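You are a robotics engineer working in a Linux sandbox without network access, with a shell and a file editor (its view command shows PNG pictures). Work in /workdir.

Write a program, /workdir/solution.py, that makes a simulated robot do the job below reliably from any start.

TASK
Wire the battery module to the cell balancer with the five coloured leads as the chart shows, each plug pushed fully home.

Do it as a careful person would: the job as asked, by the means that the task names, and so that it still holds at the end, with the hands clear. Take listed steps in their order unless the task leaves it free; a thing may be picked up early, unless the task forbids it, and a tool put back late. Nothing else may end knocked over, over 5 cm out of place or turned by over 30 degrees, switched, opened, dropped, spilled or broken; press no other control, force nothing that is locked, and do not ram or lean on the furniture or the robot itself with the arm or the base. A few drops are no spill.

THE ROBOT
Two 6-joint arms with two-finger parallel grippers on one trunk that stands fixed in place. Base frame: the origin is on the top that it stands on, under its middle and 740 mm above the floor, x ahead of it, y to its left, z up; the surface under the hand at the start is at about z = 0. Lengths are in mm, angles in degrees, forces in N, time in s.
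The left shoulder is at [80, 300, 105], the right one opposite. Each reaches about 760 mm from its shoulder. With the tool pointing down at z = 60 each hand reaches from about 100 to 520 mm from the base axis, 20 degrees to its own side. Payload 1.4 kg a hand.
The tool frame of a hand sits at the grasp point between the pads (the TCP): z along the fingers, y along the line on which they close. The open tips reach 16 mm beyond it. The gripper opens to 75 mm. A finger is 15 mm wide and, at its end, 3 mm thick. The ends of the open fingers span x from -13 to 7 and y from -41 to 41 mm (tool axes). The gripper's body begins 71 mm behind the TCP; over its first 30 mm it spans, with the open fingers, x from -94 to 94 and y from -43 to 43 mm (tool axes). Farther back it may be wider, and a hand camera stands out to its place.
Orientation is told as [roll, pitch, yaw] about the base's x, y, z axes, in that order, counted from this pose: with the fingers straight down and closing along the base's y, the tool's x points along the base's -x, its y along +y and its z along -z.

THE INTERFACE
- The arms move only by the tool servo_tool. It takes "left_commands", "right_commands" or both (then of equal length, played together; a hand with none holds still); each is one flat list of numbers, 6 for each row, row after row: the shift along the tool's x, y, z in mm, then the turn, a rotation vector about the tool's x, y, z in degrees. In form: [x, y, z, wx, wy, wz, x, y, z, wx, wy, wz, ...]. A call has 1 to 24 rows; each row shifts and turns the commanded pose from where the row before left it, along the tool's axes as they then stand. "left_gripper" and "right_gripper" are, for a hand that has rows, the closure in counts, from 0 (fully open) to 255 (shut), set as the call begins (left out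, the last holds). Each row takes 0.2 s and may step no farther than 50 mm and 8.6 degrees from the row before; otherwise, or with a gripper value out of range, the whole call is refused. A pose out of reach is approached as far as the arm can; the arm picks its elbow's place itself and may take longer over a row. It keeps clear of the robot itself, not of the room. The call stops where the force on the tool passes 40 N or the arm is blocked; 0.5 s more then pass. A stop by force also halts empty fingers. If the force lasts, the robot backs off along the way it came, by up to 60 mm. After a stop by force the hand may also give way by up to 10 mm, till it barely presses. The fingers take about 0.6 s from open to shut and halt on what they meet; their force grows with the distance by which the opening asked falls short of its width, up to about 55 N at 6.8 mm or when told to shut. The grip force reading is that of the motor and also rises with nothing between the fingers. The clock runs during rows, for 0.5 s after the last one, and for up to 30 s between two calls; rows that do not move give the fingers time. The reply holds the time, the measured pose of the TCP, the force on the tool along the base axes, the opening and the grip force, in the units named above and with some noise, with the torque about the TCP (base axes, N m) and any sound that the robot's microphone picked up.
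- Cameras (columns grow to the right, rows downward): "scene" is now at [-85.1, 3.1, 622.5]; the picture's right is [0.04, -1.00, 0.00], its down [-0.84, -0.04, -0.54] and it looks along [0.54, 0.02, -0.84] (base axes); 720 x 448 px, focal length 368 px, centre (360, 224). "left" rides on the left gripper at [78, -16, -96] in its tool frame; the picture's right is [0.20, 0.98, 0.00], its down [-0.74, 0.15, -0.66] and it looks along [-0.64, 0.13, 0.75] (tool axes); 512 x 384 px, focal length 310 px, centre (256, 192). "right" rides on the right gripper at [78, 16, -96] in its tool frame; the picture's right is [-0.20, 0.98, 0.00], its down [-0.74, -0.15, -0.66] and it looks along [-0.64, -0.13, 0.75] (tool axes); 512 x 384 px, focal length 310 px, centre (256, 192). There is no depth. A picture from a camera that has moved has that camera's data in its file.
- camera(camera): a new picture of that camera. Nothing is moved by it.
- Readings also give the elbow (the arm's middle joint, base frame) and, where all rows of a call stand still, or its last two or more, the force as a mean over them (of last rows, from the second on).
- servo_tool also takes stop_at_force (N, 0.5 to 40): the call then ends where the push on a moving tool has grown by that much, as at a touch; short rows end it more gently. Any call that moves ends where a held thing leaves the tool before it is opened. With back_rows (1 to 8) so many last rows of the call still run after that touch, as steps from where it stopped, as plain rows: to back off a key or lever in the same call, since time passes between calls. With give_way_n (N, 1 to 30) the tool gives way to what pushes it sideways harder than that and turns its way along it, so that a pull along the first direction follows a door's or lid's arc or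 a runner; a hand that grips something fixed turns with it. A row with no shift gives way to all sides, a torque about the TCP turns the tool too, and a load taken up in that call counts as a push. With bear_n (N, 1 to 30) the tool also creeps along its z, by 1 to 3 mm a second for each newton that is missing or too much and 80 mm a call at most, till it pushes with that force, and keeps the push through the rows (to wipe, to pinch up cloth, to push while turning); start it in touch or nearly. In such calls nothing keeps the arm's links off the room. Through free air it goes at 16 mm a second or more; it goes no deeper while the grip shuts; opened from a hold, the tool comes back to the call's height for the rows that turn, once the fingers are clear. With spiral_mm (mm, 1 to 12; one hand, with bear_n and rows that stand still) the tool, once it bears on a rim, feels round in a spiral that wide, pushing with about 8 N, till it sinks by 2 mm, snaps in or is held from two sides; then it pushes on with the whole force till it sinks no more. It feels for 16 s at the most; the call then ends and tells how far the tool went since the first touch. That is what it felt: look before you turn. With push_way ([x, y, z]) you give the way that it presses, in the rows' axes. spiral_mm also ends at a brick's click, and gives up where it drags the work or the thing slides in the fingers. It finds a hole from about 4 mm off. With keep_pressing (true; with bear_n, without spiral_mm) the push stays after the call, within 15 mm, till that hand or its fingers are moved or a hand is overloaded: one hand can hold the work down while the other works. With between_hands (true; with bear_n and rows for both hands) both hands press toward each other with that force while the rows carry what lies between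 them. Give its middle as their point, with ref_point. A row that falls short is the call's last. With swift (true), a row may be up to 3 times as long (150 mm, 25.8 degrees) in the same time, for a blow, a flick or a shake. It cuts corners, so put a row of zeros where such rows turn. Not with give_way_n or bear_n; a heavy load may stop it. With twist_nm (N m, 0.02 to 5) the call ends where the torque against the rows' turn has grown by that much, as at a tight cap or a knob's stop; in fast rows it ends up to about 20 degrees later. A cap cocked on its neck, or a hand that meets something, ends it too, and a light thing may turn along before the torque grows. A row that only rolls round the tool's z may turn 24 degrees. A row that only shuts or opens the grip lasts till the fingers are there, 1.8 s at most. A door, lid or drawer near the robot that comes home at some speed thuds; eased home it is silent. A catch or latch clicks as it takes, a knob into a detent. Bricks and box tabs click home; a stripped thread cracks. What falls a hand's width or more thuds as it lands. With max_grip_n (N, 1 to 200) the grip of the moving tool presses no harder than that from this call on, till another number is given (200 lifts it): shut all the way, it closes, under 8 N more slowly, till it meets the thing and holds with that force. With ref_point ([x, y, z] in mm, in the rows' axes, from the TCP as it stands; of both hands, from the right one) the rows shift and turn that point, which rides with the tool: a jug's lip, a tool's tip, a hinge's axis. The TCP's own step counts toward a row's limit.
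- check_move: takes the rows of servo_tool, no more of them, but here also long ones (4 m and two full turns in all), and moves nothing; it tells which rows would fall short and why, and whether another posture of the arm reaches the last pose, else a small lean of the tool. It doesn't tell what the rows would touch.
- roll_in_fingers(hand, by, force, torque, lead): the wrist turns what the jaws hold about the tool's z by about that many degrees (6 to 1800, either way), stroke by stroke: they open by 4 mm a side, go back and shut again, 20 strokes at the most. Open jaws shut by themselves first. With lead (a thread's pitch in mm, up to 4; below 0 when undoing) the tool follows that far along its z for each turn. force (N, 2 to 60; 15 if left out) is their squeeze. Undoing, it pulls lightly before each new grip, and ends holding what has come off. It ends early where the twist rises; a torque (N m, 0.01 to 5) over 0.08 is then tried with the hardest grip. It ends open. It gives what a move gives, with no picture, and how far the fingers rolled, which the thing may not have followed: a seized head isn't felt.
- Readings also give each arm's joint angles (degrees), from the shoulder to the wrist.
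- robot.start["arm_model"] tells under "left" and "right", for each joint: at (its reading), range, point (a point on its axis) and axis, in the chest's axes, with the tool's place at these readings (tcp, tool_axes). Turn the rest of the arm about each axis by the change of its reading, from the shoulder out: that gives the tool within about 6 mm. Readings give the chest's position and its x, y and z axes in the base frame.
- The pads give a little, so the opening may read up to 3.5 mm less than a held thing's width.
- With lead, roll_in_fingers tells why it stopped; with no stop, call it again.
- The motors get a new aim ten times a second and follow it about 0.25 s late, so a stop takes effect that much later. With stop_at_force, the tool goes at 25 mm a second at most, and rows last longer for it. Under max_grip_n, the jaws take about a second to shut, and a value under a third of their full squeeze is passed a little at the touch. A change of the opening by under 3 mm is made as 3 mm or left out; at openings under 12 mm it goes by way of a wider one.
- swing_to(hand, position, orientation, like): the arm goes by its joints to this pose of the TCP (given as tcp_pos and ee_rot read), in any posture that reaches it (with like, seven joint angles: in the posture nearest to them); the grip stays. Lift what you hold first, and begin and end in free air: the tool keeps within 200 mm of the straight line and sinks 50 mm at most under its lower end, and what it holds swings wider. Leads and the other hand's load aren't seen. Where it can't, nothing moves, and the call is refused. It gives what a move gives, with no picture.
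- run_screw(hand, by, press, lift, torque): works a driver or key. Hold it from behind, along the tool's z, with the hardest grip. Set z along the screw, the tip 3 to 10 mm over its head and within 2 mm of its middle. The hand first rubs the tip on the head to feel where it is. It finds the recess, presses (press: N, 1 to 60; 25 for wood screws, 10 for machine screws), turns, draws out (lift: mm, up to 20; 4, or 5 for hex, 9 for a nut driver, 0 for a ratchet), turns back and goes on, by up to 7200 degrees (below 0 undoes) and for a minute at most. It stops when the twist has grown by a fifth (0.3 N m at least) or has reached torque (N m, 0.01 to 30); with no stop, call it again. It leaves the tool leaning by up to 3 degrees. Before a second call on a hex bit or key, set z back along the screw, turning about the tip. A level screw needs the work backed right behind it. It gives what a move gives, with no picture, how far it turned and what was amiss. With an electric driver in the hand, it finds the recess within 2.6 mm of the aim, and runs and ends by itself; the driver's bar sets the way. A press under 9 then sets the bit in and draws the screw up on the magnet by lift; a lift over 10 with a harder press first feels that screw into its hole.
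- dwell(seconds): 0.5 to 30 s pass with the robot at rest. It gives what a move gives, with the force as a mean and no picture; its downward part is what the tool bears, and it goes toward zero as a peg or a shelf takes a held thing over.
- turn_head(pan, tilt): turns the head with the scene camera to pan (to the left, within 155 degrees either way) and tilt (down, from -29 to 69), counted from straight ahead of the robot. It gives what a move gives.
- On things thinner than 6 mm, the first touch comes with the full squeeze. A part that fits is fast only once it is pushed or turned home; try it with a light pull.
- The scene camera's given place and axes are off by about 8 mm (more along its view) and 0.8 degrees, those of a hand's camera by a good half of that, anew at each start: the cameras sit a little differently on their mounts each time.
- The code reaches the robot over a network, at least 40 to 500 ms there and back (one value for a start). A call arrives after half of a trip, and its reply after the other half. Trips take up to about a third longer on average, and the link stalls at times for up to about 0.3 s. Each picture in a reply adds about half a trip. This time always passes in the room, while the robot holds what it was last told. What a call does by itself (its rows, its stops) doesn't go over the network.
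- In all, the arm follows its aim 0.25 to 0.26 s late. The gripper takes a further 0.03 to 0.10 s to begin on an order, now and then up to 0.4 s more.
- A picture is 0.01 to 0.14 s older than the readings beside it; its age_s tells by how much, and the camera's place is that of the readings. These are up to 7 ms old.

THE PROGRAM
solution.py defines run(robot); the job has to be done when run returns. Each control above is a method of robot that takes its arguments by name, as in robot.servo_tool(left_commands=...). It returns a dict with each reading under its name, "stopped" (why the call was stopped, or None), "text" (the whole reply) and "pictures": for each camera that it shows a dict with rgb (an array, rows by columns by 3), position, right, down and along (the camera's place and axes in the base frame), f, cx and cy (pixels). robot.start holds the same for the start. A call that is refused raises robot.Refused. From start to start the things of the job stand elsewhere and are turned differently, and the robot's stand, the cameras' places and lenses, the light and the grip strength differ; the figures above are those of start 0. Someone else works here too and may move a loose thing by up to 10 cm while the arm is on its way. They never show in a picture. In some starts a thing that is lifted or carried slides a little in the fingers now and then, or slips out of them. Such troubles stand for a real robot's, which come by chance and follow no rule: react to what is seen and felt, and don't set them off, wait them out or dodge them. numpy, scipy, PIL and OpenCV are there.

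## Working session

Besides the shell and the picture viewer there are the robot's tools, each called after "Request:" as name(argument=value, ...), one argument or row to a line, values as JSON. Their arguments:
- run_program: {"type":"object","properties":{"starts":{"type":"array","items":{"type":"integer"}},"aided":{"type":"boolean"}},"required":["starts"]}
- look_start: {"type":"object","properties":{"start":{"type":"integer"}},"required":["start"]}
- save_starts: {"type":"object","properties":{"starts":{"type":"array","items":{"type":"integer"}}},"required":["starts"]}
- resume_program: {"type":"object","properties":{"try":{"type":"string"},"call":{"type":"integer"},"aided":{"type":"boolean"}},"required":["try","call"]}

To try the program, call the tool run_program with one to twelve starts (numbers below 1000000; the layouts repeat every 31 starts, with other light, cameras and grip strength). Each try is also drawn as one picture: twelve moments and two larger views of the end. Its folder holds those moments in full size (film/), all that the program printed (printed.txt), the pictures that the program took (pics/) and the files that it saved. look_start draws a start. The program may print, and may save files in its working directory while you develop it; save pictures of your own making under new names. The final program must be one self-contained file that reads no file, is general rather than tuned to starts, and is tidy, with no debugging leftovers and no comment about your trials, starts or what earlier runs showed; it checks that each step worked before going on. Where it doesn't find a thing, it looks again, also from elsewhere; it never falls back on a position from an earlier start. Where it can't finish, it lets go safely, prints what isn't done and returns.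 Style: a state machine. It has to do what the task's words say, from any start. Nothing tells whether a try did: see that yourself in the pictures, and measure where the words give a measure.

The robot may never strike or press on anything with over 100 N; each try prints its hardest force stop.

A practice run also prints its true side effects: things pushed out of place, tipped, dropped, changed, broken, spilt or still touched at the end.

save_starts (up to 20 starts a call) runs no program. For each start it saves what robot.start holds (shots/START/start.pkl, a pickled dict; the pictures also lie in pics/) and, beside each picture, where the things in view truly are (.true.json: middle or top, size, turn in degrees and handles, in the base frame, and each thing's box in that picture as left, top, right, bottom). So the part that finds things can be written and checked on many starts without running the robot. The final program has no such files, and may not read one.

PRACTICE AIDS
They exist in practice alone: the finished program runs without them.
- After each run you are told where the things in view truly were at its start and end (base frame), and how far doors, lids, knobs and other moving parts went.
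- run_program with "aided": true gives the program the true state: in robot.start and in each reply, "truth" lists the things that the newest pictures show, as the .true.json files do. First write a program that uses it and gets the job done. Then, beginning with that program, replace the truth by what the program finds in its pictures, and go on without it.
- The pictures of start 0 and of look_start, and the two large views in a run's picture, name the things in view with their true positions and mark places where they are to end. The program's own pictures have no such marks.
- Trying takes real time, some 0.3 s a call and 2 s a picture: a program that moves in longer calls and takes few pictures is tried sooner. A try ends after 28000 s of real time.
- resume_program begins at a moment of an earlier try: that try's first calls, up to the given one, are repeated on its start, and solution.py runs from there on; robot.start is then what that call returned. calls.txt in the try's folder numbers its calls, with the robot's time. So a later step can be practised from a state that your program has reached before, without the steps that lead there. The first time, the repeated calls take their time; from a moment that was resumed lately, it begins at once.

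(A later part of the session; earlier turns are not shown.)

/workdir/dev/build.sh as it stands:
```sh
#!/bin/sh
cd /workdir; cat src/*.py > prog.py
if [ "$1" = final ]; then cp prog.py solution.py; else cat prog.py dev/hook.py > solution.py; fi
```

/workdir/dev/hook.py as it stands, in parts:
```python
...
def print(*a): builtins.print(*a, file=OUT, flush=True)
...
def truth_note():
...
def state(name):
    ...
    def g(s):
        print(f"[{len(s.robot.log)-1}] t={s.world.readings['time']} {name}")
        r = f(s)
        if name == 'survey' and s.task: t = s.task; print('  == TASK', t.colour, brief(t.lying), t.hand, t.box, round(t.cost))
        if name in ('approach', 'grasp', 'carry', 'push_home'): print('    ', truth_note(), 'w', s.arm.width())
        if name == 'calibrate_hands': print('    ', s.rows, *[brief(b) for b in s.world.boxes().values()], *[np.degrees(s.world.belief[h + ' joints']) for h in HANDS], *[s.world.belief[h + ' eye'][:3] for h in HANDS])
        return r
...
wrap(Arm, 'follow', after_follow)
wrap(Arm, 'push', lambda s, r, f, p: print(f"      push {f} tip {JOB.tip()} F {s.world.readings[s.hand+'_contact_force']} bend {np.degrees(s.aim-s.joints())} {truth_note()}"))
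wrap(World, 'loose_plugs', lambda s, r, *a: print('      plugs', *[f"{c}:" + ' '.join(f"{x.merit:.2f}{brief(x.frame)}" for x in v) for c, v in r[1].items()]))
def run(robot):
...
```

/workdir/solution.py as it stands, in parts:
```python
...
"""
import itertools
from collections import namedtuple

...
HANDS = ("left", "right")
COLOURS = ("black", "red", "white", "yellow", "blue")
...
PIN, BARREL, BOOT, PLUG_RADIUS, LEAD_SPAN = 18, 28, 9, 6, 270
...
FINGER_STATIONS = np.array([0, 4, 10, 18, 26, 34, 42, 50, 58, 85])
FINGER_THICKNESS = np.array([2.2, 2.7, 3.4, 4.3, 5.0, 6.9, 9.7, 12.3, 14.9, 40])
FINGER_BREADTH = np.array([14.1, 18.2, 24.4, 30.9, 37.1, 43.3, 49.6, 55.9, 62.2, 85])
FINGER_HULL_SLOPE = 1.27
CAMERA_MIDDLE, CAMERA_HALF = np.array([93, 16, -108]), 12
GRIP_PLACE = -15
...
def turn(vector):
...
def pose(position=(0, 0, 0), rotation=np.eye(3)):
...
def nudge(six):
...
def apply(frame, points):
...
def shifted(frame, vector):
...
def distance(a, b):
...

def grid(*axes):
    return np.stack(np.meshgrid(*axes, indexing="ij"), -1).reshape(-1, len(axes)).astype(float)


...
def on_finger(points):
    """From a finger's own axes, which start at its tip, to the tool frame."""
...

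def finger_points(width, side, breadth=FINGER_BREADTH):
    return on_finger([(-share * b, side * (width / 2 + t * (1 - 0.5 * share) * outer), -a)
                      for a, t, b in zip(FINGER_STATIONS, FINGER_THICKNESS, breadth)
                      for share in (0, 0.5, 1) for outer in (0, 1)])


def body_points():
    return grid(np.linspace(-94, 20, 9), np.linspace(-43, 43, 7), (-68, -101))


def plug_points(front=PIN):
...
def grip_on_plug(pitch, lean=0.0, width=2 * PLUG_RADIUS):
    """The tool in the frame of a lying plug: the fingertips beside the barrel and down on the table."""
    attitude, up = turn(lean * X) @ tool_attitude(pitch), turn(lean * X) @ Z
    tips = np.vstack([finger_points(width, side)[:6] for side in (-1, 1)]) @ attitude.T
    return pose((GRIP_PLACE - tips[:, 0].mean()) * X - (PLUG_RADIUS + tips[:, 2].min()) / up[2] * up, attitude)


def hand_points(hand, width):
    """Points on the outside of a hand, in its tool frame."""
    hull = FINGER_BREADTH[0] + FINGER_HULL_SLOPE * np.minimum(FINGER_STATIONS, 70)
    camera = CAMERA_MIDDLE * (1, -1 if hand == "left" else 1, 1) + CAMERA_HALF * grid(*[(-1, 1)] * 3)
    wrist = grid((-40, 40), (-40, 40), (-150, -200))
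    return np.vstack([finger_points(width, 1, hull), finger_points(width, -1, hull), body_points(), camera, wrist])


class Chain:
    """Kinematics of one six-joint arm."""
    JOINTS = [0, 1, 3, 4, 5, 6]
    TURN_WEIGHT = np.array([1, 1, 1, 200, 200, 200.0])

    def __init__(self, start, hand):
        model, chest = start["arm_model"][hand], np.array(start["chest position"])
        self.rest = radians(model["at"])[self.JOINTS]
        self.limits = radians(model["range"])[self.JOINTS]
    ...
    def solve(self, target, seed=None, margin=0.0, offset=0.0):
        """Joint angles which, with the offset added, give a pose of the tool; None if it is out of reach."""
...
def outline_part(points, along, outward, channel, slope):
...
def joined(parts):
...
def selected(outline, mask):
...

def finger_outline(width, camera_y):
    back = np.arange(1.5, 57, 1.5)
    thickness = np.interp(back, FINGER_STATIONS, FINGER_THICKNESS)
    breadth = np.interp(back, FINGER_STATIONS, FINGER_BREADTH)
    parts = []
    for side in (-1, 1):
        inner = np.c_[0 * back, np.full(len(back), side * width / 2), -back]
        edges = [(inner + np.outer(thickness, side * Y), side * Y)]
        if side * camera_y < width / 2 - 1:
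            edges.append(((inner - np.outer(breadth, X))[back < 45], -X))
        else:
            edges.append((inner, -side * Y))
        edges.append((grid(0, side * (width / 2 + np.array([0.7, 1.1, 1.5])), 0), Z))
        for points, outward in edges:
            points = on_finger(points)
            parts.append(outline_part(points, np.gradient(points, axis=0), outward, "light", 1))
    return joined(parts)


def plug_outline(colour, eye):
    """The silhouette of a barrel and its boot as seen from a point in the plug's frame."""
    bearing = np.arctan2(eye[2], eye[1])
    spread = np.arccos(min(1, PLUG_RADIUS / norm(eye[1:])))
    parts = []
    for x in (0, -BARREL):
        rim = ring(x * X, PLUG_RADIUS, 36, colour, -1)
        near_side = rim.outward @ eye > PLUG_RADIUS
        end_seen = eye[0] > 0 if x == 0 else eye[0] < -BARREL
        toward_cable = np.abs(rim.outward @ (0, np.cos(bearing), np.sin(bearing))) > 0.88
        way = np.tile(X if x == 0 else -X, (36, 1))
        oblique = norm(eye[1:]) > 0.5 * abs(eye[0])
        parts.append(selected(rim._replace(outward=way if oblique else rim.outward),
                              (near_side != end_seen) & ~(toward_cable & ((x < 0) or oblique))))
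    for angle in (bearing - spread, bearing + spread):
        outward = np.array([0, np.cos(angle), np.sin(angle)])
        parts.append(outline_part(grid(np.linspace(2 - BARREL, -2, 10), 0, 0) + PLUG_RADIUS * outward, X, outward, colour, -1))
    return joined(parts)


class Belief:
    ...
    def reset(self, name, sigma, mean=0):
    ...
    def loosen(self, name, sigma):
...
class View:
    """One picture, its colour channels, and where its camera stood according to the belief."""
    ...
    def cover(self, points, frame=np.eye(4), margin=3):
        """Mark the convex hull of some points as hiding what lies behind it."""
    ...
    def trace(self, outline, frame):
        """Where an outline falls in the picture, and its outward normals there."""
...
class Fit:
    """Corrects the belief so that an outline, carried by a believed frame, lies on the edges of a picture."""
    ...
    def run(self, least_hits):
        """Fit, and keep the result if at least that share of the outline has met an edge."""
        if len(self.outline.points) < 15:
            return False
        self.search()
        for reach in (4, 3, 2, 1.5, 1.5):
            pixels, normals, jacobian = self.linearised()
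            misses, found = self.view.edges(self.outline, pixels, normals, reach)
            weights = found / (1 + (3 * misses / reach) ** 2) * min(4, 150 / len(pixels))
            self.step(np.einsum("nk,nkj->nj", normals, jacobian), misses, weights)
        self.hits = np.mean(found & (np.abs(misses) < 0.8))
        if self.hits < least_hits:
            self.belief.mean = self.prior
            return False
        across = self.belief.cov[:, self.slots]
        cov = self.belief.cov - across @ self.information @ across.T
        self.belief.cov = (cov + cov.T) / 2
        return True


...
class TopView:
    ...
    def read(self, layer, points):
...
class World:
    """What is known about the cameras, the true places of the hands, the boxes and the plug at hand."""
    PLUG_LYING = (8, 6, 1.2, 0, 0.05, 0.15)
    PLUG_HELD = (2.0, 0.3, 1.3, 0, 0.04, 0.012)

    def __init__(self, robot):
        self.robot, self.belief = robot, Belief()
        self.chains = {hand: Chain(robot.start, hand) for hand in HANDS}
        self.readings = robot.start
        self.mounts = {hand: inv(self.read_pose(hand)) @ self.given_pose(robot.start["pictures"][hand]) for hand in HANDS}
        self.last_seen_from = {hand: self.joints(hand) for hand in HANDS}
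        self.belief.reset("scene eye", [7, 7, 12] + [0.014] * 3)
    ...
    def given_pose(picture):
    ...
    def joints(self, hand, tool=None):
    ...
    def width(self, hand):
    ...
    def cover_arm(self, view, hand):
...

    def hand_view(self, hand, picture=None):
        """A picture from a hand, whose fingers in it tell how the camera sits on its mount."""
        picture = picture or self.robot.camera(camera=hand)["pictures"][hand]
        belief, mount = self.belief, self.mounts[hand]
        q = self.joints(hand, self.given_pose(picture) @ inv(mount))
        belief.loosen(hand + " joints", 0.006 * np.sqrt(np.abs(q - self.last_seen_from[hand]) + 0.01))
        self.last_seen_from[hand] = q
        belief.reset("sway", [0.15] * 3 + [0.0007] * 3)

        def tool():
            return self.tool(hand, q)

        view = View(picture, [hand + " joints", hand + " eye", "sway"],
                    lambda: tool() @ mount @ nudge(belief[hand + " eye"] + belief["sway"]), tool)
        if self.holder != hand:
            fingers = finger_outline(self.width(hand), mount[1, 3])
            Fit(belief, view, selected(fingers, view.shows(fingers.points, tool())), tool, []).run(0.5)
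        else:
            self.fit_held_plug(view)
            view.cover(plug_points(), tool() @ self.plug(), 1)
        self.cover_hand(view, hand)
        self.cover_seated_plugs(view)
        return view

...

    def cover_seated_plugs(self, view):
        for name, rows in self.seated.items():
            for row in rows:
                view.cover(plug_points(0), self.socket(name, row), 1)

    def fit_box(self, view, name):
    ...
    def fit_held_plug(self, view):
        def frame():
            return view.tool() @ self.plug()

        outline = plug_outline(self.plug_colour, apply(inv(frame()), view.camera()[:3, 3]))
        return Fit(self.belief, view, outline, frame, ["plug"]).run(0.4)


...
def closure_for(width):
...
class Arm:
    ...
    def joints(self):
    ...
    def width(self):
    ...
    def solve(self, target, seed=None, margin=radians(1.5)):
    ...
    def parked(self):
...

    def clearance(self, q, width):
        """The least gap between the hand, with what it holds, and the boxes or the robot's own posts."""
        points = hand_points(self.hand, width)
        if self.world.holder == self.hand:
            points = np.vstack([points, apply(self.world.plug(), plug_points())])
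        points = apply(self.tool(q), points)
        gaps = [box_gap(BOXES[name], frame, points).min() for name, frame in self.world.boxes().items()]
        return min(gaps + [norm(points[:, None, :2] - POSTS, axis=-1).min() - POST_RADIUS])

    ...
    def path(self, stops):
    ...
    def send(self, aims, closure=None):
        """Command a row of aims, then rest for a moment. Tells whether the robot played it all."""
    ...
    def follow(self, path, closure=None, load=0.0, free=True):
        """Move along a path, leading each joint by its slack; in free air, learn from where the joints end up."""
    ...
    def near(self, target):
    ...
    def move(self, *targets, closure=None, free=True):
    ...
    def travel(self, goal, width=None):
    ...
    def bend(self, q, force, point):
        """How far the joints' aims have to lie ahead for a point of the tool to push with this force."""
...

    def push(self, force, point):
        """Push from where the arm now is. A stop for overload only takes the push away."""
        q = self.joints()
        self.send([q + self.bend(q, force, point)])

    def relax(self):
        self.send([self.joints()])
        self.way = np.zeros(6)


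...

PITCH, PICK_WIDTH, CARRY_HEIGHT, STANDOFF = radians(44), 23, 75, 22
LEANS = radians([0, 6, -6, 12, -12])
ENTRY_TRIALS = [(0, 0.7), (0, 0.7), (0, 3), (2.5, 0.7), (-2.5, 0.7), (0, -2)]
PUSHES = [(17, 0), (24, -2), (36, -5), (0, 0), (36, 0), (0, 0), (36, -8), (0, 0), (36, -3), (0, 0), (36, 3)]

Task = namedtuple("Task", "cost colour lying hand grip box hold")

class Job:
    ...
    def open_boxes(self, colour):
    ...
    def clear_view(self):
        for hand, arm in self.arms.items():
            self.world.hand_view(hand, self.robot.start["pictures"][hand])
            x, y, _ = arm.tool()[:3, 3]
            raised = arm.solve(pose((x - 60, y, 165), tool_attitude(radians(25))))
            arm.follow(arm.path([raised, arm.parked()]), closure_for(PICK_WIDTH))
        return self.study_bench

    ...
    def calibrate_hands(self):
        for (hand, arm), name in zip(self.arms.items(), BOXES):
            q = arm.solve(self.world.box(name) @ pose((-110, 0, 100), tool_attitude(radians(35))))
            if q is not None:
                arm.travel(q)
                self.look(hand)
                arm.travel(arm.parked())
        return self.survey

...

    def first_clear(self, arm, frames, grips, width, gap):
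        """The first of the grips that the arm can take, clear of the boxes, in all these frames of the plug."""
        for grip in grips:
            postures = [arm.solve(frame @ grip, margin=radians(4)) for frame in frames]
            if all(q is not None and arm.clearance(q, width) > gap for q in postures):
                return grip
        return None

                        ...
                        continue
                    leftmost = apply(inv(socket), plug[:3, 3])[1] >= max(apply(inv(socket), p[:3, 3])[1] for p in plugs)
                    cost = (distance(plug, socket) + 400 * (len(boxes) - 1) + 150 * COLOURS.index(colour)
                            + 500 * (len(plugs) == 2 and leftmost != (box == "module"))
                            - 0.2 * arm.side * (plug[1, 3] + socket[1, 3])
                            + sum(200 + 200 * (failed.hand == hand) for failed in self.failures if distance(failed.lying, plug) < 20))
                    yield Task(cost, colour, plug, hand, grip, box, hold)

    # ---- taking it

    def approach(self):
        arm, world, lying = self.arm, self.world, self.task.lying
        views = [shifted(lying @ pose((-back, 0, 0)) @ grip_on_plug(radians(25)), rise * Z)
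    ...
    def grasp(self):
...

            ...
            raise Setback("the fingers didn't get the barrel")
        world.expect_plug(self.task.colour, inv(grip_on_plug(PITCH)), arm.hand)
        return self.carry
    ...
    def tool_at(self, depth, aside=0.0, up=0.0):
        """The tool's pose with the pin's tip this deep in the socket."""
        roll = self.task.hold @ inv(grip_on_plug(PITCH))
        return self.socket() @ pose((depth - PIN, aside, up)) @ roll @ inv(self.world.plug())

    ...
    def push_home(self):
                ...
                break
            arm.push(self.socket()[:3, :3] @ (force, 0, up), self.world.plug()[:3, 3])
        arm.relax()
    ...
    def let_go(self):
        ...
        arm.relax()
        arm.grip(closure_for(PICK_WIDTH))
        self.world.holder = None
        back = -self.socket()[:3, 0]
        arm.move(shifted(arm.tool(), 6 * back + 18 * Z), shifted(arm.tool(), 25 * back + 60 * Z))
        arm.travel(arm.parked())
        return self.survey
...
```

View /workdir/tmp/a.png

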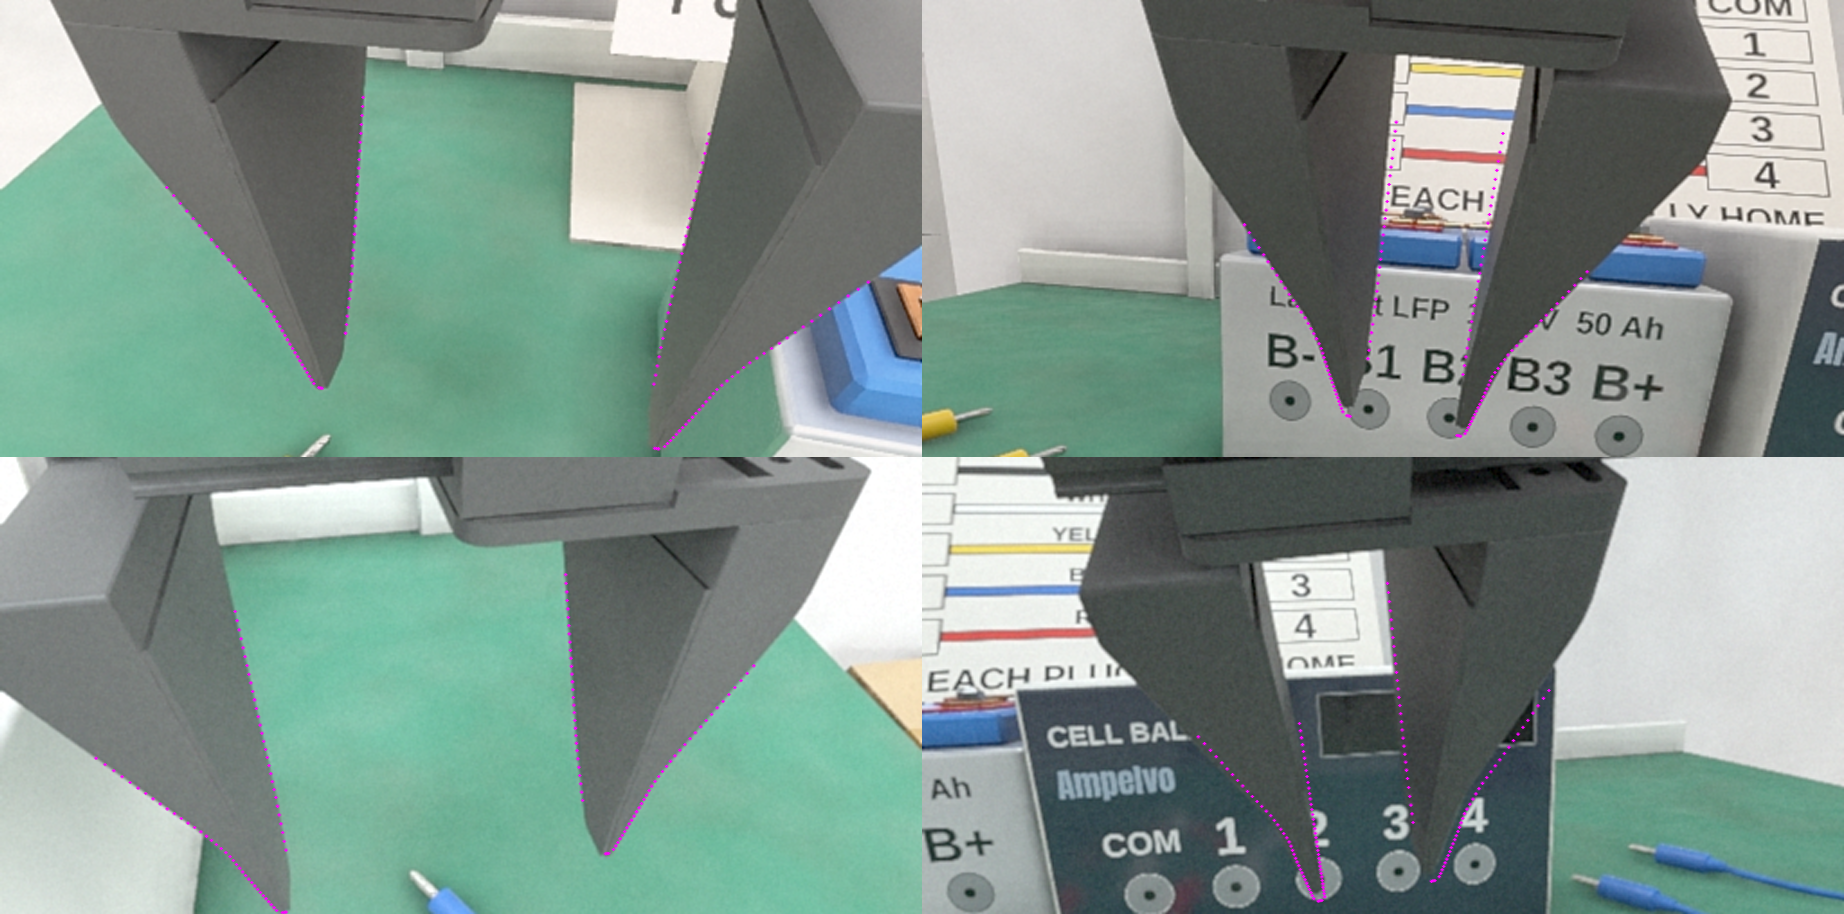

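```bash
cd /workdir && python3 - <<'E'
def sub(p,*pairs):
    s=open(p).read()
    for a,b in pairs:
        assert a in s,(p,a); s=s.replace(a,b)
    open(p,'w').write(s)
def between(p,a,b,new):
    s=open(p).read(); i=s.index(a); j=s.index(b,i); open(p,'w').write(s[:i]+new+s[j:])
open('dev/ed.py','w').write('''def sub(p,*pairs):
    s=open(p).read()
    for a,b in pairs:
        assert a in s,(p,a); s=s.replace(a,b)
    open(p,'w').write(s)
def between(p,a,b,new):
    s=open(p).read(); i=s.index(a); j=s.index(b,i); open(p,'w').write(s[:i]+new+s[j:])
A,B,C,D,J=('src/'+n+'.py' for n in ('a_geometry','b_sight','c_world','d_motion','e_job'))
''')
A,B,C,D,J=('src/'+n+'.py' for n in ('a_geometry','b_sight','c_world','d_motion','e_job'))
between(A,"def finger_points","def body_points",'''def finger_points(width, side, breadth=FINGER_BREADTH, thickness=FINGER_THICKNESS):
    """Points on one finger in the tool frame, by station from the tip on."""
    return on_finger([[(-share * b, side * (width / 2 + t * (1 - 0.5 * share) * outer), -a)
                       for share in np.linspace(0, 1, 6) for outer in (0, 1)]
                      for a, t, b in zip(FINGER_STATIONS, thickness, breadth)])


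''')
sub(A,("finger_points(width, side)[:6]","finger_points(width, side)[0]"))
between(A,"def hand_points","class Chain",'''@functools.cache
def hand_points(hand, width):
    """Points on the outside of a hand, in its tool frame."""
    hull = (FINGER_BREADTH[0] + 1.27 * np.minimum(FINGER_STATIONS, 70), FINGER_THICKNESS[0] + 0.22 * FINGER_STATIONS)
    fingers = [finger_points(width, side, *hull).reshape(-1, 3) for side in (-1, 1)]
    camera = CAMERA_MIDDLE * (1, -1 if hand == "left" else 1, 1) + CAMERA_HALF * grid(*[(-1, 1)] * 3)
    wrist = grid((-40, 0, 40), (-40, 0, 40), (-125, -150, -200))
    return np.vstack([*fingers, body_points(), camera, wrist])


''')
sub(A,("FINGER_HULL_SLOPE = 1.27\n",""),("import itertools\n","import functools\nimport itertools\n"),
('''def grid(*axes)''','''def rolled(angle):
    return pose(rotation=turn(angle * X))


def grid(*axes)'''))
between(B,"def finger_outline","def plug_outline",'''def finger_outline(width):
    """The silhouette of the wide open fingers as the hand's camera sees it."""
    back = np.arange(1.5, 57, 1.5)
    thickness = np.interp(back, FINGER_STATIONS, FINGER_THICKNESS)
    breadth = np.interp(back, FINGER_STATIONS, FINGER_BREADTH)
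    parts = []
    for side in (-1, 1):
        inner = np.c_[0 * back, np.full(len(back), side * width / 2), -back]
        for points, outward in ((inner + np.outer(thickness, side * Y), side * Y), ((inner - np.outer(breadth, X))[back < 45], -X),
                                (grid(0, side * (width / 2 + np.array([0.7, 1.1, 1.5])), 0), Z)):
            points = on_finger(points)
            parts.append(outline_part(points, np.gradient(points, axis=0), outward, "light", 1))
    return joined(parts)


''')
between(C,"    def hand_view","    def cover_seated_plugs",'''    def hand_view(self, hand):
        picture = self.robot.camera(camera=hand)["pictures"][hand]
        belief, mount = self.belief, self.mounts[hand]
        q = self.joints(hand, self.given_pose(picture) @ inv(mount))
        belief.loosen(hand + " joints", 0.006 * np.sqrt(np.abs(q - self.last_seen_from[hand]) + 0.01))
        self.last_seen_from[hand] = q
        belief.reset("sway", [0.15] * 3 + [0.0007] * 3)

        def tool():
            return self.tool(hand, q)

        view = View(picture, [hand + " joints", hand + " eye", "sway"],
                    lambda: tool() @ mount @ nudge(belief[hand + " eye"] + belief["sway"]), tool)
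        for side in (-1, 1):
            points = finger_points(self.width(hand), side)
            view.cover(points[:5].reshape(-1, 3), tool())
            view.cover(points[4:].reshape(-1, 3), tool())
        view.cover(body_points(), tool())
        self.cover_arm(view, HANDS[1 - HANDS.index(hand)])
        self.cover_seated_plugs(view)
        if self.holder == hand:
            self.fit_held_plug(view)
            view.cover(plug_points(), tool() @ self.plug(), 1)
        return view

    def fit_fingers(self, hand):
        """Find how a camera sits on its mount from the open fingers in its picture."""
        view, fingers = self.hand_view(hand), finger_outline(self.width(hand))
        return Fit(self.belief, view, fingers, view.tool, []).run(0.55)

''')
sub(C,('''        return Fit(self.belief, view, outline, frame, ["plug"]).run(0.4)''','''        _, normals = view.trace(outline, frame())
        return Fit(self.belief, view, selected(outline, np.abs(normals[:, 1]) > 0.6), frame, ["plug"]).run(0.45)'''),
('''    def cover_seated_plugs(self, view):
        for name, rows in self.seated.items():
            for row in rows:
                view.cover(plug_points(0), self.socket(name, row), 1)
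''','''    def seated_plugs(self):
        return [self.socket(name, row) for name, rows in self.seated.items() for row in rows]

    def cover_seated_plugs(self, view):
        for frame in self.seated_plugs():
            view.cover(plug_points(0), frame, 1)
'''),("PLUG_HELD = (2.0, 0.3, 1.3, 0, 0.04, 0.012)","PLUG_HELD = (2.0, 0.3, 1.3, 0, 0.03, 0.012)"))
sub(B,("if len(self.outline.points) < 15:","if len(self.outline.points) < 10:"))
sub(D,('''    def clearance(self, q, width):
        """The least gap between the hand, with what it holds, and the boxes or the robot's own posts."""
        points = hand_points(self.hand, width)''','''    def clearance(self, q, width):
        """The least gap between the hand, with what it holds, and the boxes, their plugs or the robot's own posts."""
        points = hand_points(self.hand, round(width))'''),
('''        return min(gaps + [norm(''','''        for frame in self.world.seated_plugs():
            local = apply(inv(frame), points)
            gaps.append(norm(local - np.outer(np.clip(local[:, 0], -BARREL, 0), X), axis=1).min() - PLUG_RADIUS + 3)
        return min(gaps + [norm('''))
between(D,"    def push(self","    def relax",'''    def strength(self, q, way, point):
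        """The greatest force with which a point of the tool can push that way."""
        return self.MOST_BEND / np.abs(self.bend(q, way, point)).max()

    def push(self, target, force, point):
        """Hold the tool at a pose while a point of it pushes. A stop for overload only takes the push away."""
        q = self.near(target)
        return self.send([q + self.way * self.slack + self.bend(q, force, point)])

''')
sub(J,('''PITCH, PICK_WIDTH, CARRY_HEIGHT, STANDOFF = radians(44), 23, 75, 22
LEANS = radians([0, 6, -6, 12, -12])''','''PITCH, PICK_WIDTH, RELEASE_WIDTH, CARRY_HEIGHT, STANDOFF = radians(44), 23, 19, 75, 22
PICK_LEANS, PUSH_LEANS = radians([0, 6, -6, 12, -12]), radians([0, 15, -15, 30, -30, 42, -42])
HELD = inv(grip_on_plug(PITCH))
ENOUGH_FORCE = 32'''),
("PUSHES = [(17, 0), (24, -2), (36, -5), (0, 0), (36, 0), (0, 0), (36, -8), (0, 0), (36, -3), (0, 0), (36, 3)]",
 "PUSHES = [(15, 0), (18, 0), (21, 0), (24, 0), (27, 0), (30, 0), (33, 0), (0, 0), (33, 0), (0, 0), (36, -5), (0, 0), (36, -3), (0, 0), (36, 3)]"),
("hand grip box hold","hand grip box lean"),
('''            self.world.hand_view(hand, self.robot.start["pictures"][hand])
''',''),
('''            arm.follow(arm.path([raised, arm.parked()]), closure_for(PICK_WIDTH))
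''','''            arm.follow(arm.path([raised, arm.parked()]))
            self.world.fit_fingers(hand)
'''),
('''                arm.travel(q)
''','''                arm.travel(q, PICK_WIDTH)
'''),
('''        roll = self.task.hold @ inv(grip_on_plug(PITCH))
        return self.socket() @ pose((depth - PIN, aside, up)) @ roll @ inv(self.world.plug())''',
'''        return self.socket() @ pose((depth - PIN, aside, up)) @ rolled(self.task.lean) @ inv(self.world.plug())'''),
("inv(grip_on_plug(PITCH)), arm.hand)","HELD, arm.hand)"),
('''            arm.push(self.socket()[:3, :3] @ (force, 0, up), self.world.plug()[:3, 3])''','''            arm.push(self.tool_at(PIN + 1), self.socket()[:3, :3] @ (force, 0, up), self.world.plug()[:3, 3])'''),
('''        arm.grip(closure_for(PICK_WIDTH))
        self.world.holder = None
        back = -self.socket()[:3, 0]
        arm.move(shifted(arm.tool(), 6 * back + 18 * Z), shifted(arm.tool(), 25 * back + 60 * Z))
''','''        arm.grip(closure_for(RELEASE_WIDTH))
        self.world.holder = None
        inward, _, up = (self.socket() @ rolled(self.task.lean))[:3, :3].T
        off = shifted(arm.tool(), 20 * up - 6 * inward)
        arm.move(off, shifted(off, 45 * Z - 20 * inward))
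'''))
between(J,"    def first_clear","    # ---- taking it",'''    def ways_to_push(self, arm, socket):
        """The leans in which a hand can plug this socket, each with its cost; a leaning wrist can push harder."""
        for lean in PUSH_LEANS:
            postures = [arm.solve(socket @ pose((-back, 0, 0)) @ rolled(lean) @ inv(HELD), margin=radians(4)) for back in (0, PIN + STANDOFF)]
            if all(q is not None and arm.clearance(q, RELEASE_WIDTH) > 5 for q in postures):
                lack = ENOUGH_FORCE - arm.strength(postures[0], socket[:3, 0], HELD[:3, 3])
                yield 15 * max(lack, 0) + 40 * abs(lean), lean

    def way_to_take(self, arm, plug):
        for lean in PICK_LEANS:
            grip = grip_on_plug(PITCH, lean, PICK_WIDTH)
            q = arm.solve(plug @ grip, margin=radians(4))
            if q is not None and arm.clearance(q, PICK_WIDTH) > 6:
                return grip
        return None

    def tasks_for(self, colour, sightings, top):
        boxes = self.open_boxes(colour)
        plugs = [sighting.frame for sighting in sightings[:len(boxes)]]
        for (hand, arm), box in itertools.product(self.arms.items(), boxes):
            socket = self.world.socket(box, self.rows[colour])
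            effort, lean = min(self.ways_to_push(arm, socket), default=(0, None))
            for plug in plugs if lean is not None else []:
                grip = self.way_to_take(arm, plug)
                if grip is None:
                    continue
                leftmost = apply(inv(socket), plug[:3, 3])[1] >= max(apply(inv(socket), p[:3, 3])[1] for p in plugs)
                cost = (effort + distance(plug, socket) + 800 * (len(boxes) - 1) + 300 * COLOURS.index(colour)
                        + 500 * (len(plugs) == 2 and leftmost != (box == "module"))
                        - 0.05 * arm.side * (plug[1, 3] + socket[1, 3])
                        + sum(200 + 200 * (failed.hand == hand) for failed in self.failures if distance(failed.lying, plug) < 20))
                yield Task(cost, colour, plug, hand, grip, box, lean)

''')
sub('dev/hook.py',("lambda s, r, f, p: print(f\"      push","lambda s, r, t, f, p: print(f\"      push"),("t.hand, t.box, round(t.cost))","t.hand, t.box, 'lean', round(np.degrees(t.lean)), 'cost', round(t.cost))"),
("if name in ('approach', 'grasp', 'carry', 'push_home'): print('    ', truth_note(), 'w', s.arm.width())","if name in ('approach', 'grasp', 'carry', 'push_home'): print('    ', truth_note(), 'w', s.arm.width(), s.world.belief['plug'][:3], np.degrees(s.world.belief['plug'][4:]))"))
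E
sh dev/build.sh; python3 dev/fake.py 15 | cut -c1-200 | tail -12;  cat >> solution.py <<'E'
def LIMIT(j): j.MOST_SETBACKS = 4
E
```

```text
      move n=28 at [ 190.6 -483.5  165.6] err [-1.3  4.9 -4.4] dq [ 0.6 -0.4  1.   0.2  0.2  0.2] 
[22] t=0.0 survey
      fit[23] module n=205 hits=0.78 ok d=[ 0.  -0.  -0.1] [-0.  0. -0.]
      plugs black:0.98(344.0 112.0 6.0 h0) 0.96(345.9 40.2 6.0 h-7) 0.91(481.1 -390.6 6.0 h158) 0.89(414.0 -24.0 6.0 h-180) red:0.82(366.0 -60.0 6.0 h0) 0.81(366.0 10.0 6.0 h0) white:0.89(348.9 -106.6
  == TASK black (345.9 40.2 6.0 h-7) left balancer lean 0 cost 935
[23] t=0.0 approach
      move n=18 at [305.5  42.8  73.5] err [ 4.4 -3.2 -1.9] dq [-0.3  0.6 -0.1 -1.2 -0.1  0.1] 
      plugs black:
approach: the plug isn't where it was seen
Not done: black lead to the module, black lead to the balancer, red lead to the module, red lead to the balancer, white lead to the module, white lead to the balancer, yellow lead to the module, yello
END t 0.0 cpu 9 setbacks 2
seated 0 setbacks 2
```

Request:
run_program(
  starts=[0,1,3,5],
  aided=true,
)

```text
start 0: the program ran to its end; ended at 90 s after 51 calls; force stops 0; side effects: none; picture: runs/011_start0/film.png
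truly, at the start (base frame, mm): black balance lead middle [173.0, 129.0, 2.0]; black banana plug middle [279.0, 155.0, 6.0], turned -95.0 degrees; black banana plug middle [274.0, 86.0, 6.0], turned -95.0 degrees; white balance lead middle [139.0, -25.0, 4.0]; white banana plug middle [240.0, 18.0, 6.0], turned -85.0 degrees; white banana plug middle [246.0, -51.0, 6.0], turned -85.0 degrees; yellow balance lead middle [299.0, 389.0, 2.0]; yellow banana plug middle [407.0, 372.0, 6.0], turned -117.0 degrees; yellow banana plug middle [375.0, 310.0, 6.0], turned -117.0 degrees; blue balance lead middle [330.0, -330.0, 2.0]; blue banana plug middle [399.0, -245.0, 6.0], turned -57.0 degrees; blue banana plug middle [437.0, -303.0, 6.0], turned -57.0 degrees; red balance lead middle [201.0, 20.0, 2.0]; red banana plug middle [305.0, 55.0, 6.0], turned -90.0 degrees; red banana plug middle [305.0, -15.0, 6.0], turned -90.0 degrees; tapped module middle [463.0, 122.0, 57.0], turned -93.0 degrees
truly, at the end (base frame, mm): black balance lead middle [232.0, 29.0, 15.0]; black banana plug middle [282.0, 153.0, 6.0], turned -47.0 degrees; black banana plug middle [360.0, -20.0, 40.0], turned -90.0 degrees; white balance lead middle [139.0, -25.0, 4.0]; white banana plug middle [240.0, 18.0, 6.0], turned -85.0 degrees; white banana plug middle [246.0, -51.0, 6.0], turned -85.0 degrees; yellow balance lead middle [299.0, 389.0, 2.0]; yellow banana plug middle [407.0, 372.0, 6.0], turned -117.0 degrees; yellow banana plug middle [375.0, 310.0, 6.0], turned -117.0 degrees; blue balance lead middle [330.0, -330.0, 2.0]; blue banana plug middle [399.0, -245.0, 6.0], turned -57.0 degrees; blue banana plug middle [437.0, -303.0, 6.0], turned -57.0 degrees; red balance lead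 middle [201.0, 20.0, 2.0]; red banana plug middle [305.0, 55.0, 6.0], turned -90.0 degrees; red banana plug middle [305.0, -15.0, 6.0], turned -90.0 degrees; tapped module middle [463.0, 122.0, 57.0], turned -93.0 degrees
seated 1 setbacks 4

start 1: the program ran to its end; ended at 363 s after 241 calls; force stops 0; side effects: none; picture: runs/011_start1/film.png
truly, at the start (base frame, mm): black balance lead middle [250.0, 1.0, 2.0]; black banana plug middle [353.0, 39.0, 6.0], turned -88.0 degrees; black banana plug middle [355.0, -31.0, 6.0], turned -88.0 degrees; white balance lead middle [169.0, -165.0, 2.0]; white banana plug middle [260.0, -103.0, 6.0], turned -74.0 degrees; white banana plug middle [279.0, -170.0, 6.0], turned -74.0 degrees; yellow balance lead middle [350.0, 276.0, 2.0]; yellow banana plug middle [458.0, 298.0, 6.0], turned -97.0 degrees; yellow banana plug middle [449.0, 229.0, 6.0], turned -97.0 degrees; blue balance lead middle [324.0, -246.0, 2.0]; blue banana plug middle [428.0, -282.0, 6.0], turned -128.0 degrees; blue banana plug middle [385.0, -337.0, 6.0], turned -128.0 degrees; red balance lead middle [262.0, -121.0, 4.0]; red banana plug middle [358.0, -69.0, 6.0], turned -78.0 degrees; red banana plug middle [372.0, -138.0, 6.0], turned -78.0 degrees; tapped module middle [514.0, 79.0, 57.0], turned -89.0 degrees
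truly, at the end (base frame, mm): black balance lead middle [337.0, 46.0, 18.0]; black banana plug middle [436.0, 147.0, 40.0], turned -89.0 degrees; black banana plug middle [410.0, -70.0, 40.0], turned -90.0 degrees; white balance lead middle [335.0, 7.0, 20.0]; white banana plug middle [437.0, 113.0, 40.0], turned -89.0 degrees; white banana plug middle [410.0, -104.0, 40.0], turned -90.0 degrees; yellow balance lead middle [350.0, 276.0, 2.0]; yellow banana plug middle [458.0, 298.0, 6.0], turned -97.0 degrees; yellow banana plug middle [449.0, 229.0, 6.0], turned -97.0 degrees; red balance lead middle [336.0, -90.0, 19.0]; red banana plug middle [438.0, 11.0, 40.0], turned -89.0 degrees; tapped module middle [514.0, 79.0, 57.0], turned -89.0 degrees; wiring chart middle [716.0, -69.0, 183.0], turned -93.0 degrees
seated 6 setbacks 4

start 3: the program ran to its end; ended at 132 s after 71 calls; force stops 1, the hardest at 40 N; side effects: none; picture: runs/011_start3/film.png
truly, at the start (base frame, mm): black balance lead middle [210.0, 125.0, 2.0]; black banana plug middle [320.0, 135.0, 6.0], turned -103.0 degrees; black banana plug middle [304.0, 67.0, 6.0], turned -103.0 degrees; white balance lead middle [175.0, -129.0, 3.0]; white banana plug middle [249.0, -48.0, 6.0], turned -60.0 degrees; white banana plug middle [284.0, -108.0, 6.0], turned -61.0 degrees; yellow balance lead middle [356.0, 261.0, 2.0]; yellow banana plug middle [444.0, 326.0, 6.0], turned -72.0 degrees; yellow banana plug middle [465.0, 260.0, 6.0], turned -72.0 degrees; blue balance lead middle [263.0, -337.0, 2.0]; blue banana plug middle [341.0, -260.0, 6.0], turned -64.0 degrees; blue banana plug middle [372.0, -323.0, 6.0], turned -64.0 degrees; red balance lead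 middle [257.0, -32.0, 2.0]; red banana plug middle [361.0, 5.0, 6.0], turned -89.0 degrees; red banana plug middle [362.0, -65.0, 6.0], turned -89.0 degrees; tapped module middle [502.0, 70.0, 57.0], turned -90.0 degrees
truly, at the end (base frame, mm): black balance lead middle [292.0, 182.0, 4.0]; black banana plug middle [413.0, 145.0, 6.0], turned -124.0 degrees; black banana plug middle [299.0, 60.0, 6.0], turned -154.0 degrees; white balance lead middle [175.0, -129.0, 3.0]; white banana plug middle [249.0, -48.0, 6.0], turned -60.0 degrees; white banana plug middle [284.0, -108.0, 6.0], turned -61.0 degrees; yellow balance lead middle [355.0, 261.0, 2.0]; yellow banana plug middle [444.0, 326.0, 6.0], turned -72.0 degrees; yellow banana plug middle [465.0, 260.0, 6.0], turned -72.0 degrees; blue balance lead middle [263.0, -337.0, 2.0]; blue banana plug middle [341.0, -260.0, 6.0], turned -64.0 degrees; blue banana plug middle [372.0, -323.0, 6.0], turned -64.0 degrees; red balance lead middle [257.0, -32.0, 2.0]; red banana plug middle [361.0, 5.0, 6.0], turned -89.0 degrees; red banana plug middle [362.0, -65.0, 6.0], turned -89.0 degrees
seated 0 setbacks 4

start 5: the program ran to its end; ended at 144 s after 85 calls; force stops 0; side effects: none; picture: runs/011_start5/film.png
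truly, at the start (base frame, mm): black balance lead middle [249.0, 152.0, 3.0]; black banana plug middle [360.0, 129.0, 6.0], turned -118.0 degrees; black banana plug middle [319.0, 70.0, 6.0], turned -121.0 degrees; white balance lead middle [141.0, -43.0, 3.0]; white banana plug middle [251.0, -37.0, 6.0], turned -105.0 degrees; white banana plug middle [232.0, -104.0, 6.0], turned -105.0 degrees; yellow balance lead middle [216.0, 190.0, 3.0]; yellow banana plug middle [310.0, 247.0, 6.0], turned -77.0 degrees; yellow banana plug middle [326.0, 179.0, 6.0], turned -82.0 degrees; blue balance lead middle [288.0, -327.0, 2.0]; blue banana plug middle [392.0, -292.0, 6.0], turned -90.0 degrees; blue banana plug middle [392.0, -362.0, 6.0], turned -90.0 degrees; red balance lead middle [242.0, -26.0, 3.0]; red banana plug middle [356.0, -8.0, 6.0], turned -118.0 degrees; red banana plug middle [323.0, -70.0, 6.0], turned -118.0 degrees; tapped module middle [476.0, 90.0, 57.0], turned -86.0 degrees
truly, at the end (base frame, mm): black balance lead middle [323.0, 164.0, 15.0]; black banana plug middle [412.0, 156.0, 6.0], turned -102.0 degrees; black banana plug middle [433.0, 173.0, 40.0], turned -98.0 degrees; white balance lead middle [141.0, -43.0, 3.0]; white banana plug middle [251.0, -37.0, 6.0], turned -105.0 degrees; white banana plug middle [232.0, -104.0, 6.0], turned -105.0 degrees; yellow balance lead middle [219.0, 194.0, 3.0]; yellow banana plug middle [310.0, 247.0, 6.0], turned -77.0 degrees; yellow banana plug middle [323.0, 210.0, 6.0], turned -66.0 degrees; blue balance lead middle [288.0, -327.0, 2.0]; blue banana plug middle [392.0, -292.0, 6.0], turned -90.0 degrees; blue banana plug middle [392.0, -362.0, 6.0], turned -90.0 degrees; red balance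 lead middle [242.0, -26.0, 3.0]; red banana plug middle [356.0, -8.0, 6.0], turned -118.0 degrees; red banana plug middle [323.0, -70.0, 6.0], turned -118.0 degrees; tapped module middle [499.0, 94.0, 57.0], turned -99.0 degrees
seated 1 setbacks 4
```

```bash
cd /workdir; cat > dev/sum.sh <<'E'
#!/bin/sh
# short account of runs: tasks, setbacks, stops
for d in runs/$1*; do echo "##### $d"; grep -E "== TASK|^[a-z_]+: |!!|Not done|All ten|END|Traceback|Error" $d/out.txt | cut -c1-${2:-150}; done
E
sh dev/sum.sh 011; sed -n 1,60p runs/011_start0/out.txt | cut -c1-200
```

```text
##### runs/011_start0
  == TASK black (282.0 90.0 6.0 h0) left balancer lean 0 cost 939
let_go: there is no clear way
recover: there is no clear way
recover: there is no clear way
recover: there is no clear way
Not done: black lead to the module, red lead to the module, red lead to the balancer, white lead to the module, white lead to the balancer, yellow lea
END t 89.8 cpu 9 setbacks 4
##### runs/011_start1
  == TASK black (360.0 -36.0 6.0 h0) left balancer lean 0 cost 881
  == TASK black (365.5 37.6 6.0 h15) right module lean 0 cost 146
approach: the plug isn't where it was seen
  == TASK black (357.5 31.6 6.0 h15) left module lean 30 cost 381
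  == TASK red (373.9 -150.2 6.0 h7) left balancer lean -15 cost 1211
approach: the plug can't be looked at
  == TASK red (359.9 -80.2 6.0 h7) right module lean 0 cost 1223
  == TASK red (369.9 -159.9 6.0 h-45) right balancer lean 42 cost 645
  == TASK white (277.5 -180.4 6.0 h15) right balancer lean -30 cost 1555
      !! head pan, tilt: [-0.1, 57.0]
  == TASK white (273.9 -70.1 6.0 h45) right module lean 0 cost 841
let_go: there is no clear way
recover: there is no clear way
Not done: yellow lead to the module, yellow lead to the balancer, blue lead to the module, blue lead to the balancer
END t 363.4 cpu 31 setbacks 4
##### runs/011_start3
  == TASK black (325.5 130.4 6.0 h-15) right module lean 0 cost 925
approach: the plug can't be looked at
  == TASK black (309.5 62.4 6.0 h-15) left balancer lean 0 cost 974
      !! stop stopped in row 7 (left hand): the held thing left the tool; the commanded pose is now the measured one
carry: the arm was stopped
  == TASK black (321.5 132.4 6.0 h-15) left module lean 30 cost 1142
      !! stop stopped in row 6 (left hand): the force on the tool passed its limit at 40 N (the readings are from after the stop); the commanded pose 
push_home: the plug didn't snap home
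  == TASK black (412.1 143.0 6.0 h-30) right module lean 15 cost 875
approach: the plug can't be looked at
Not done: black lead to the module, black lead to the balancer, red lead to the module, red lead to the balancer, white lead to the module, white lead
END t 131.5 cpu 18 setbacks 4
##### runs/011_start5
  == TASK black (362.1 123.0 6.0 h-30) left module lean 30 cost 866
      !! stop stopped in row 1 (left hand): the arm was blocked; the commanded pose is now the measured one
      !! stop stopped in row 7 (left hand): the arm was blocked; the commanded pose is now the measured one
push_home: the plug didn't snap home
  == TASK black (326.9 58.6 6.0 h-23) right module lean 15 cost 983
let_go: there is no clear way
recover: there is no clear way
recover: there is no clear way
Not done: black lead to the balancer, red lead to the module, red lead to the balancer, white lead to the module, white lead to the balancer, yellow l
END t 144.4 cpu 14 setbacks 4
[0] t=0.0 clear_view
      move n=20 at [190.9 488.  169.8] err [-1.  -0.4 -0.2] dq [-0.2  0.1 -0.1  0.3 -0.2 -0.4] 
      fit[2] fingers n=138 hits=0.67 ok d=[ 1.4 -6.7 -4.9] [-0.2 -0.1  0.4]
      move n=20 at [ 192.2 -486.8  169.6] err [ 0.3  1.6 -0.4] dq [ 0.   0.   0.   0.3 -0.5 -0.4] 
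      fit[4] fingers n=138 hits=0.81 ok d=[0.3 4.5 2.1] [ 0.3  0.4 -0.4]
[4] t=10.5 study_bench
      fit[6] balancer n=205 hits=0.78 ok d=[ 4.1 -3.4  1.6] [ 0.2 -0.3 -0.7]
      fit[6] module n=205 hits=0.84 ok d=[1.6 3.6 2.8] [ 0.4 -0.1 -2.9]
[7] t=15.5 calibrate_hands
      move n=15 at [291.8 133.5  97.1] err [ 0.7 -0.9 -2.9] dq [ 0.2  0.6  0.1 -0.4  0.3  0.3] 
      fit[9] module n=183 hits=0.79 ok d=[-4.  -9.1  6.3] [-3.2 -0.8  2.1]
      move n=15 at [191.9 489.5 170.1] err [-0.   1.1  0.1] dq [-0.4  0.3 -0.2  0.  -0.4 -0.2] 
      move n=16 at [264.5 -87.   97. ] err [ 2.4 -2.1 -3. ] dq [-0.7  0.4  0.2 -0.3 -0.1 -0. ] 
      fit[12] module n=62 hits=0.58 ok d=[ 0.7 15.4 22.1] [ 3.9  0.4 -1.7]
      fit[12] balancer n=174 hits=0.73 ok d=[-3.2 -1.7 -0.6] [ 0.4 -0.5 -0.4]
      move n=16 at [ 194.6 -487.9  171.9] err [2.7 0.5 1.9] dq [ 0.6  0.  -0.3 -0.   0.1  0.3] 
     {'yellow': 2, 'blue': 3, 'red': 4, 'black': 0, 'white': 1} (393.1 128.9 0.0 h-3) (366.9 -85.6 0.0 h-0) [-0.1  0.5  0.3  0.8  0.6 -3.2] [-1.   0.9  0.3  0.8  1.3 -3.5] [ 6.1 -0.8  5.5] [-4.5  1.4 
[13] t=34.0 survey
      fit[14] module n=205 hits=0.85 ok d=[ 0.7 -1.7  3.2] [ 0.2 -0.1  0. ]
      plugs black:0.94(282.0 90.0 6.0 h0) 0.92(288.0 158.0 6.0 h0) 0.61(372.5 29.6 6.0 h165) 0.55(362.0 6.0 6.0 h90) red:0.94(314.0 58.0 6.0 h0) 0.89(316.0 -12.0 6.0 h0) white:0.90(248.0 20.0 6.0 h0) 
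  == TASK black (282.0 90.0 6.0 h0) left balancer lean 0 cost 939
[14] t=34.0 approach
      move n=16 at [236.1  91.   74.6] err [-0.7  1.  -0.8] dq [-0.  -0.2  0.3 -0.1 -0.1 -0.2] 
      fit[16] module n=73 hits=0.85 ok d=[ 0.2 -1.4  0.3] [-0.2 -0.2 -0.1]
      fit[16] balancer n=76 hits=0.79 ok d=[-0.6  0.8  0. ] [-0.   0.1 -0.2]
      plugs black:0.93(280.0 88.0 6.0 h0) 0.86(290.0 156.0 6.0 h0) 0.82(362.0 -22.0 6.0 h-90) 0.78(190.5 165.6 6.0 h165)
      fit[16] plug n=44 hits=0.41 ok d=[ 2.  -0.8 -2.2] [-0.   4.1 -3.9]
     bel (281.4 87.6 4.2 h-4) true (283.5 85.2 6.0 h-5) tilt 90 w 23.1 [ 1.4 -0.4 -1.8] [ 4.3 -3.9]
[16] t=41.7 grasp
      move n=5 at [257.5  89.6  38. ] err [-0.2  0.3  1.2] dq [ 0.  -0.3 -0.   0.2  0.  -0.1] 
      fit[18] plug n=51 hits=0.78 ok d=[ 3.  -0.1  1. ] [-0.1 -2.9  0.1]
      move n=2 at [259.8  90.4  26. ] err [ 0.8  1.2 -0.7] dq [-0.3 -0.   0.2 -0.2 -0.1 -0.2] 
      move n=2 at [259.3  89.1  14.7] err [ 0.2 -0.2  3.9] dq [ 0.2 -0.5 -0.5  1.1  0.4  0.3] 
     bel (284.1 87.5 6.3 h-4) true (283.5 85.2 6.0 h-5) tilt 90 w 10.6 [0. 0. 0.] [0. 0.]
[21] t=48.7 carry
      move n=6 at [239.8  90.7  83.2] err [-0.5  0.3 -0.5] dq [ 0.1  0.3 -0.2  0.4  0.1  0.2] 
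      move n=6 at [303.4 -17.9  84.3] err [-0.4 -0.6  0.5] dq [ 0.1 -0.1  0.  -0.1 -0.1 -0.4] tip [-22.4  -0.9  36.1]
      fit[24] plug n=26 hits=0.31 REJ d=[ 0.  0. -0.] [0. 0. 0.]
      fit[24] module n=181 hits=0.74 ok d=[-1.7  1.2 -1.5] [ 0.  -0.   0.4]
      fit[24] balancer n=163 hits=0.80 ok d=[ 0.4 -0.2  0.2] [-0.   0.   0.2]
     bel (327.1 -18.3 76.9 h-1) true (324.5 -21.2 76.0 h-1) tilt 90 w 10.6 [0. 0. 0.] [0. 0.]
[24] t=52.9 enter
      move n=3 at [304.8 -17.1  50.5] err [ 1.6 -0.2  1.6] dq [-0.2 -0.2  0.1 -0.4 -0.1 -0.3] tip [-20.4  -0.3   2.4]
      fit[26] plug n=26 hits=0.62 ok d=[ 0.8 -0.3 -2.2] [-0.   0.2  0.3]
      fit[26] module n=177 hits=0.84 ok d=[-0.3  0.4 -0. ] [ 0.  -0.   0.2]
      fit[26] balancer n=118 hits=0.76 ok d=[-0.8 -0.4  0.1] [-0.  -0.1 -0. ]
      move n=2 at [310.7 -18.   50.6] err [ 0.4 -1.3 -0.3] dq [-0.1  0.2 -0.2 -0.  -0.2  0.4] tip [-13.6  -1.2   0.3]
      move n=2 at [315.9 -16.4  51.1] err [-0.4  0.4  0.2] dq [ 0.1  0.1 -0.3  0.5  0.1  0.1] tip [-8.4  0.5  0.9]
      move n=2 at [320.9 -16.9  51.7] err [-0.4 -0.2  0.8] dq [ 0.1 -0.1 -0.   0.   0.2 -0.4] tip [-3.3 -0.3  1.7]
      move n=1 at [328.6 -18.   51.6] err [ 1.3 -1.3  0.7] dq [-0.   0.  -0.1 -0.4  0.1 -0.1] tip [ 4.3 -1.3  1.7]
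      move n=1 at [331.8 -16.2  52.4] err [0.5 0.5 1.5] dq [ 0.1 -0.2  0.1 -0.   0.5  0.2] tip [7.6 0.7 2.6]
      move n=1 at [333.7 -14.7  52.8] err [-1.6  2.   2. ] dq [ 0.3 -0.5  0.4  0.2  0.8 -0. ] tip [9.5 2.1 3. ]
[32] t=62.6 push_home
      push [15.  0.  0.] tip [11.5  3.2  3.5] F [-22.5, 6.0, 0.5] bend [ -4.5   1.2  -2.7 -12.7   9.3  -0.5] bel (360.3 -13.6 42.9 h-0) true (351.5 -19.3 44.0 h-2) tilt 89
      push [18.  0.  0.] tip [12.2  3.6  3.8] F [-24.9, 6.2, 2.3] bend [ -5.1   1.   -3.  -14.8  11.3  -0.4] bel (361.0 -13.3 43.2 h-0) true (351.5 -19.3 44.0 h-2) tilt 89
      push [21.  0.  0.] tip [12.7  4.   3.9] F [-27.3, 5.2, 1.5] bend [ -5.7   1.   -3.3 -16.9  13.4  -0.3] bel (361.5 -12.9 43.3 h-0) true (351.5 -19.3 44.0 h-2) tilt 89
      push [24.  0.  0.] tip [13.8  4.7  4.4] F [-29.8, 4.8, 1.5] bend [ -6.2   0.9  -3.7 -18.9  15.4  -0.2] bel (362.6 -12.1 43.8 h-0) true (351.5 -18.3 44.0 h-2) tilt 89
      push [27.  0.  0.] tip [14.2  5.2  4.6] F [-33.3, 5.6, 2.0] bend [ -6.9   0.8  -4.  -21.   17.3  -0.3] bel (363.0 -11.8 43.9 h-0) true (351.5 -19.3 44.0 h-2) tilt 89
      push [30.  0.  0.] tip [15.   6.   4.2] F [-35.0, 5.8, 1.3] bend [ -7.5   0.6  -4.3 -23.2  19.2  -0.4] bel (363.8 -11.0 43.5 h0) true (351.5 -19.5 43.0 h-3) tilt 91
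      push [33.  0.  0.] tip [15.8  6.4  3.9] F [-36.5, 0.5, 2.7] bend [ -8.1   0.4  -4.6 -25.1  21.2  -0.3] bel (364.6 -10.6 43.2 h0) true (351.5 -18.5 42.0 h-3) tilt 92
```

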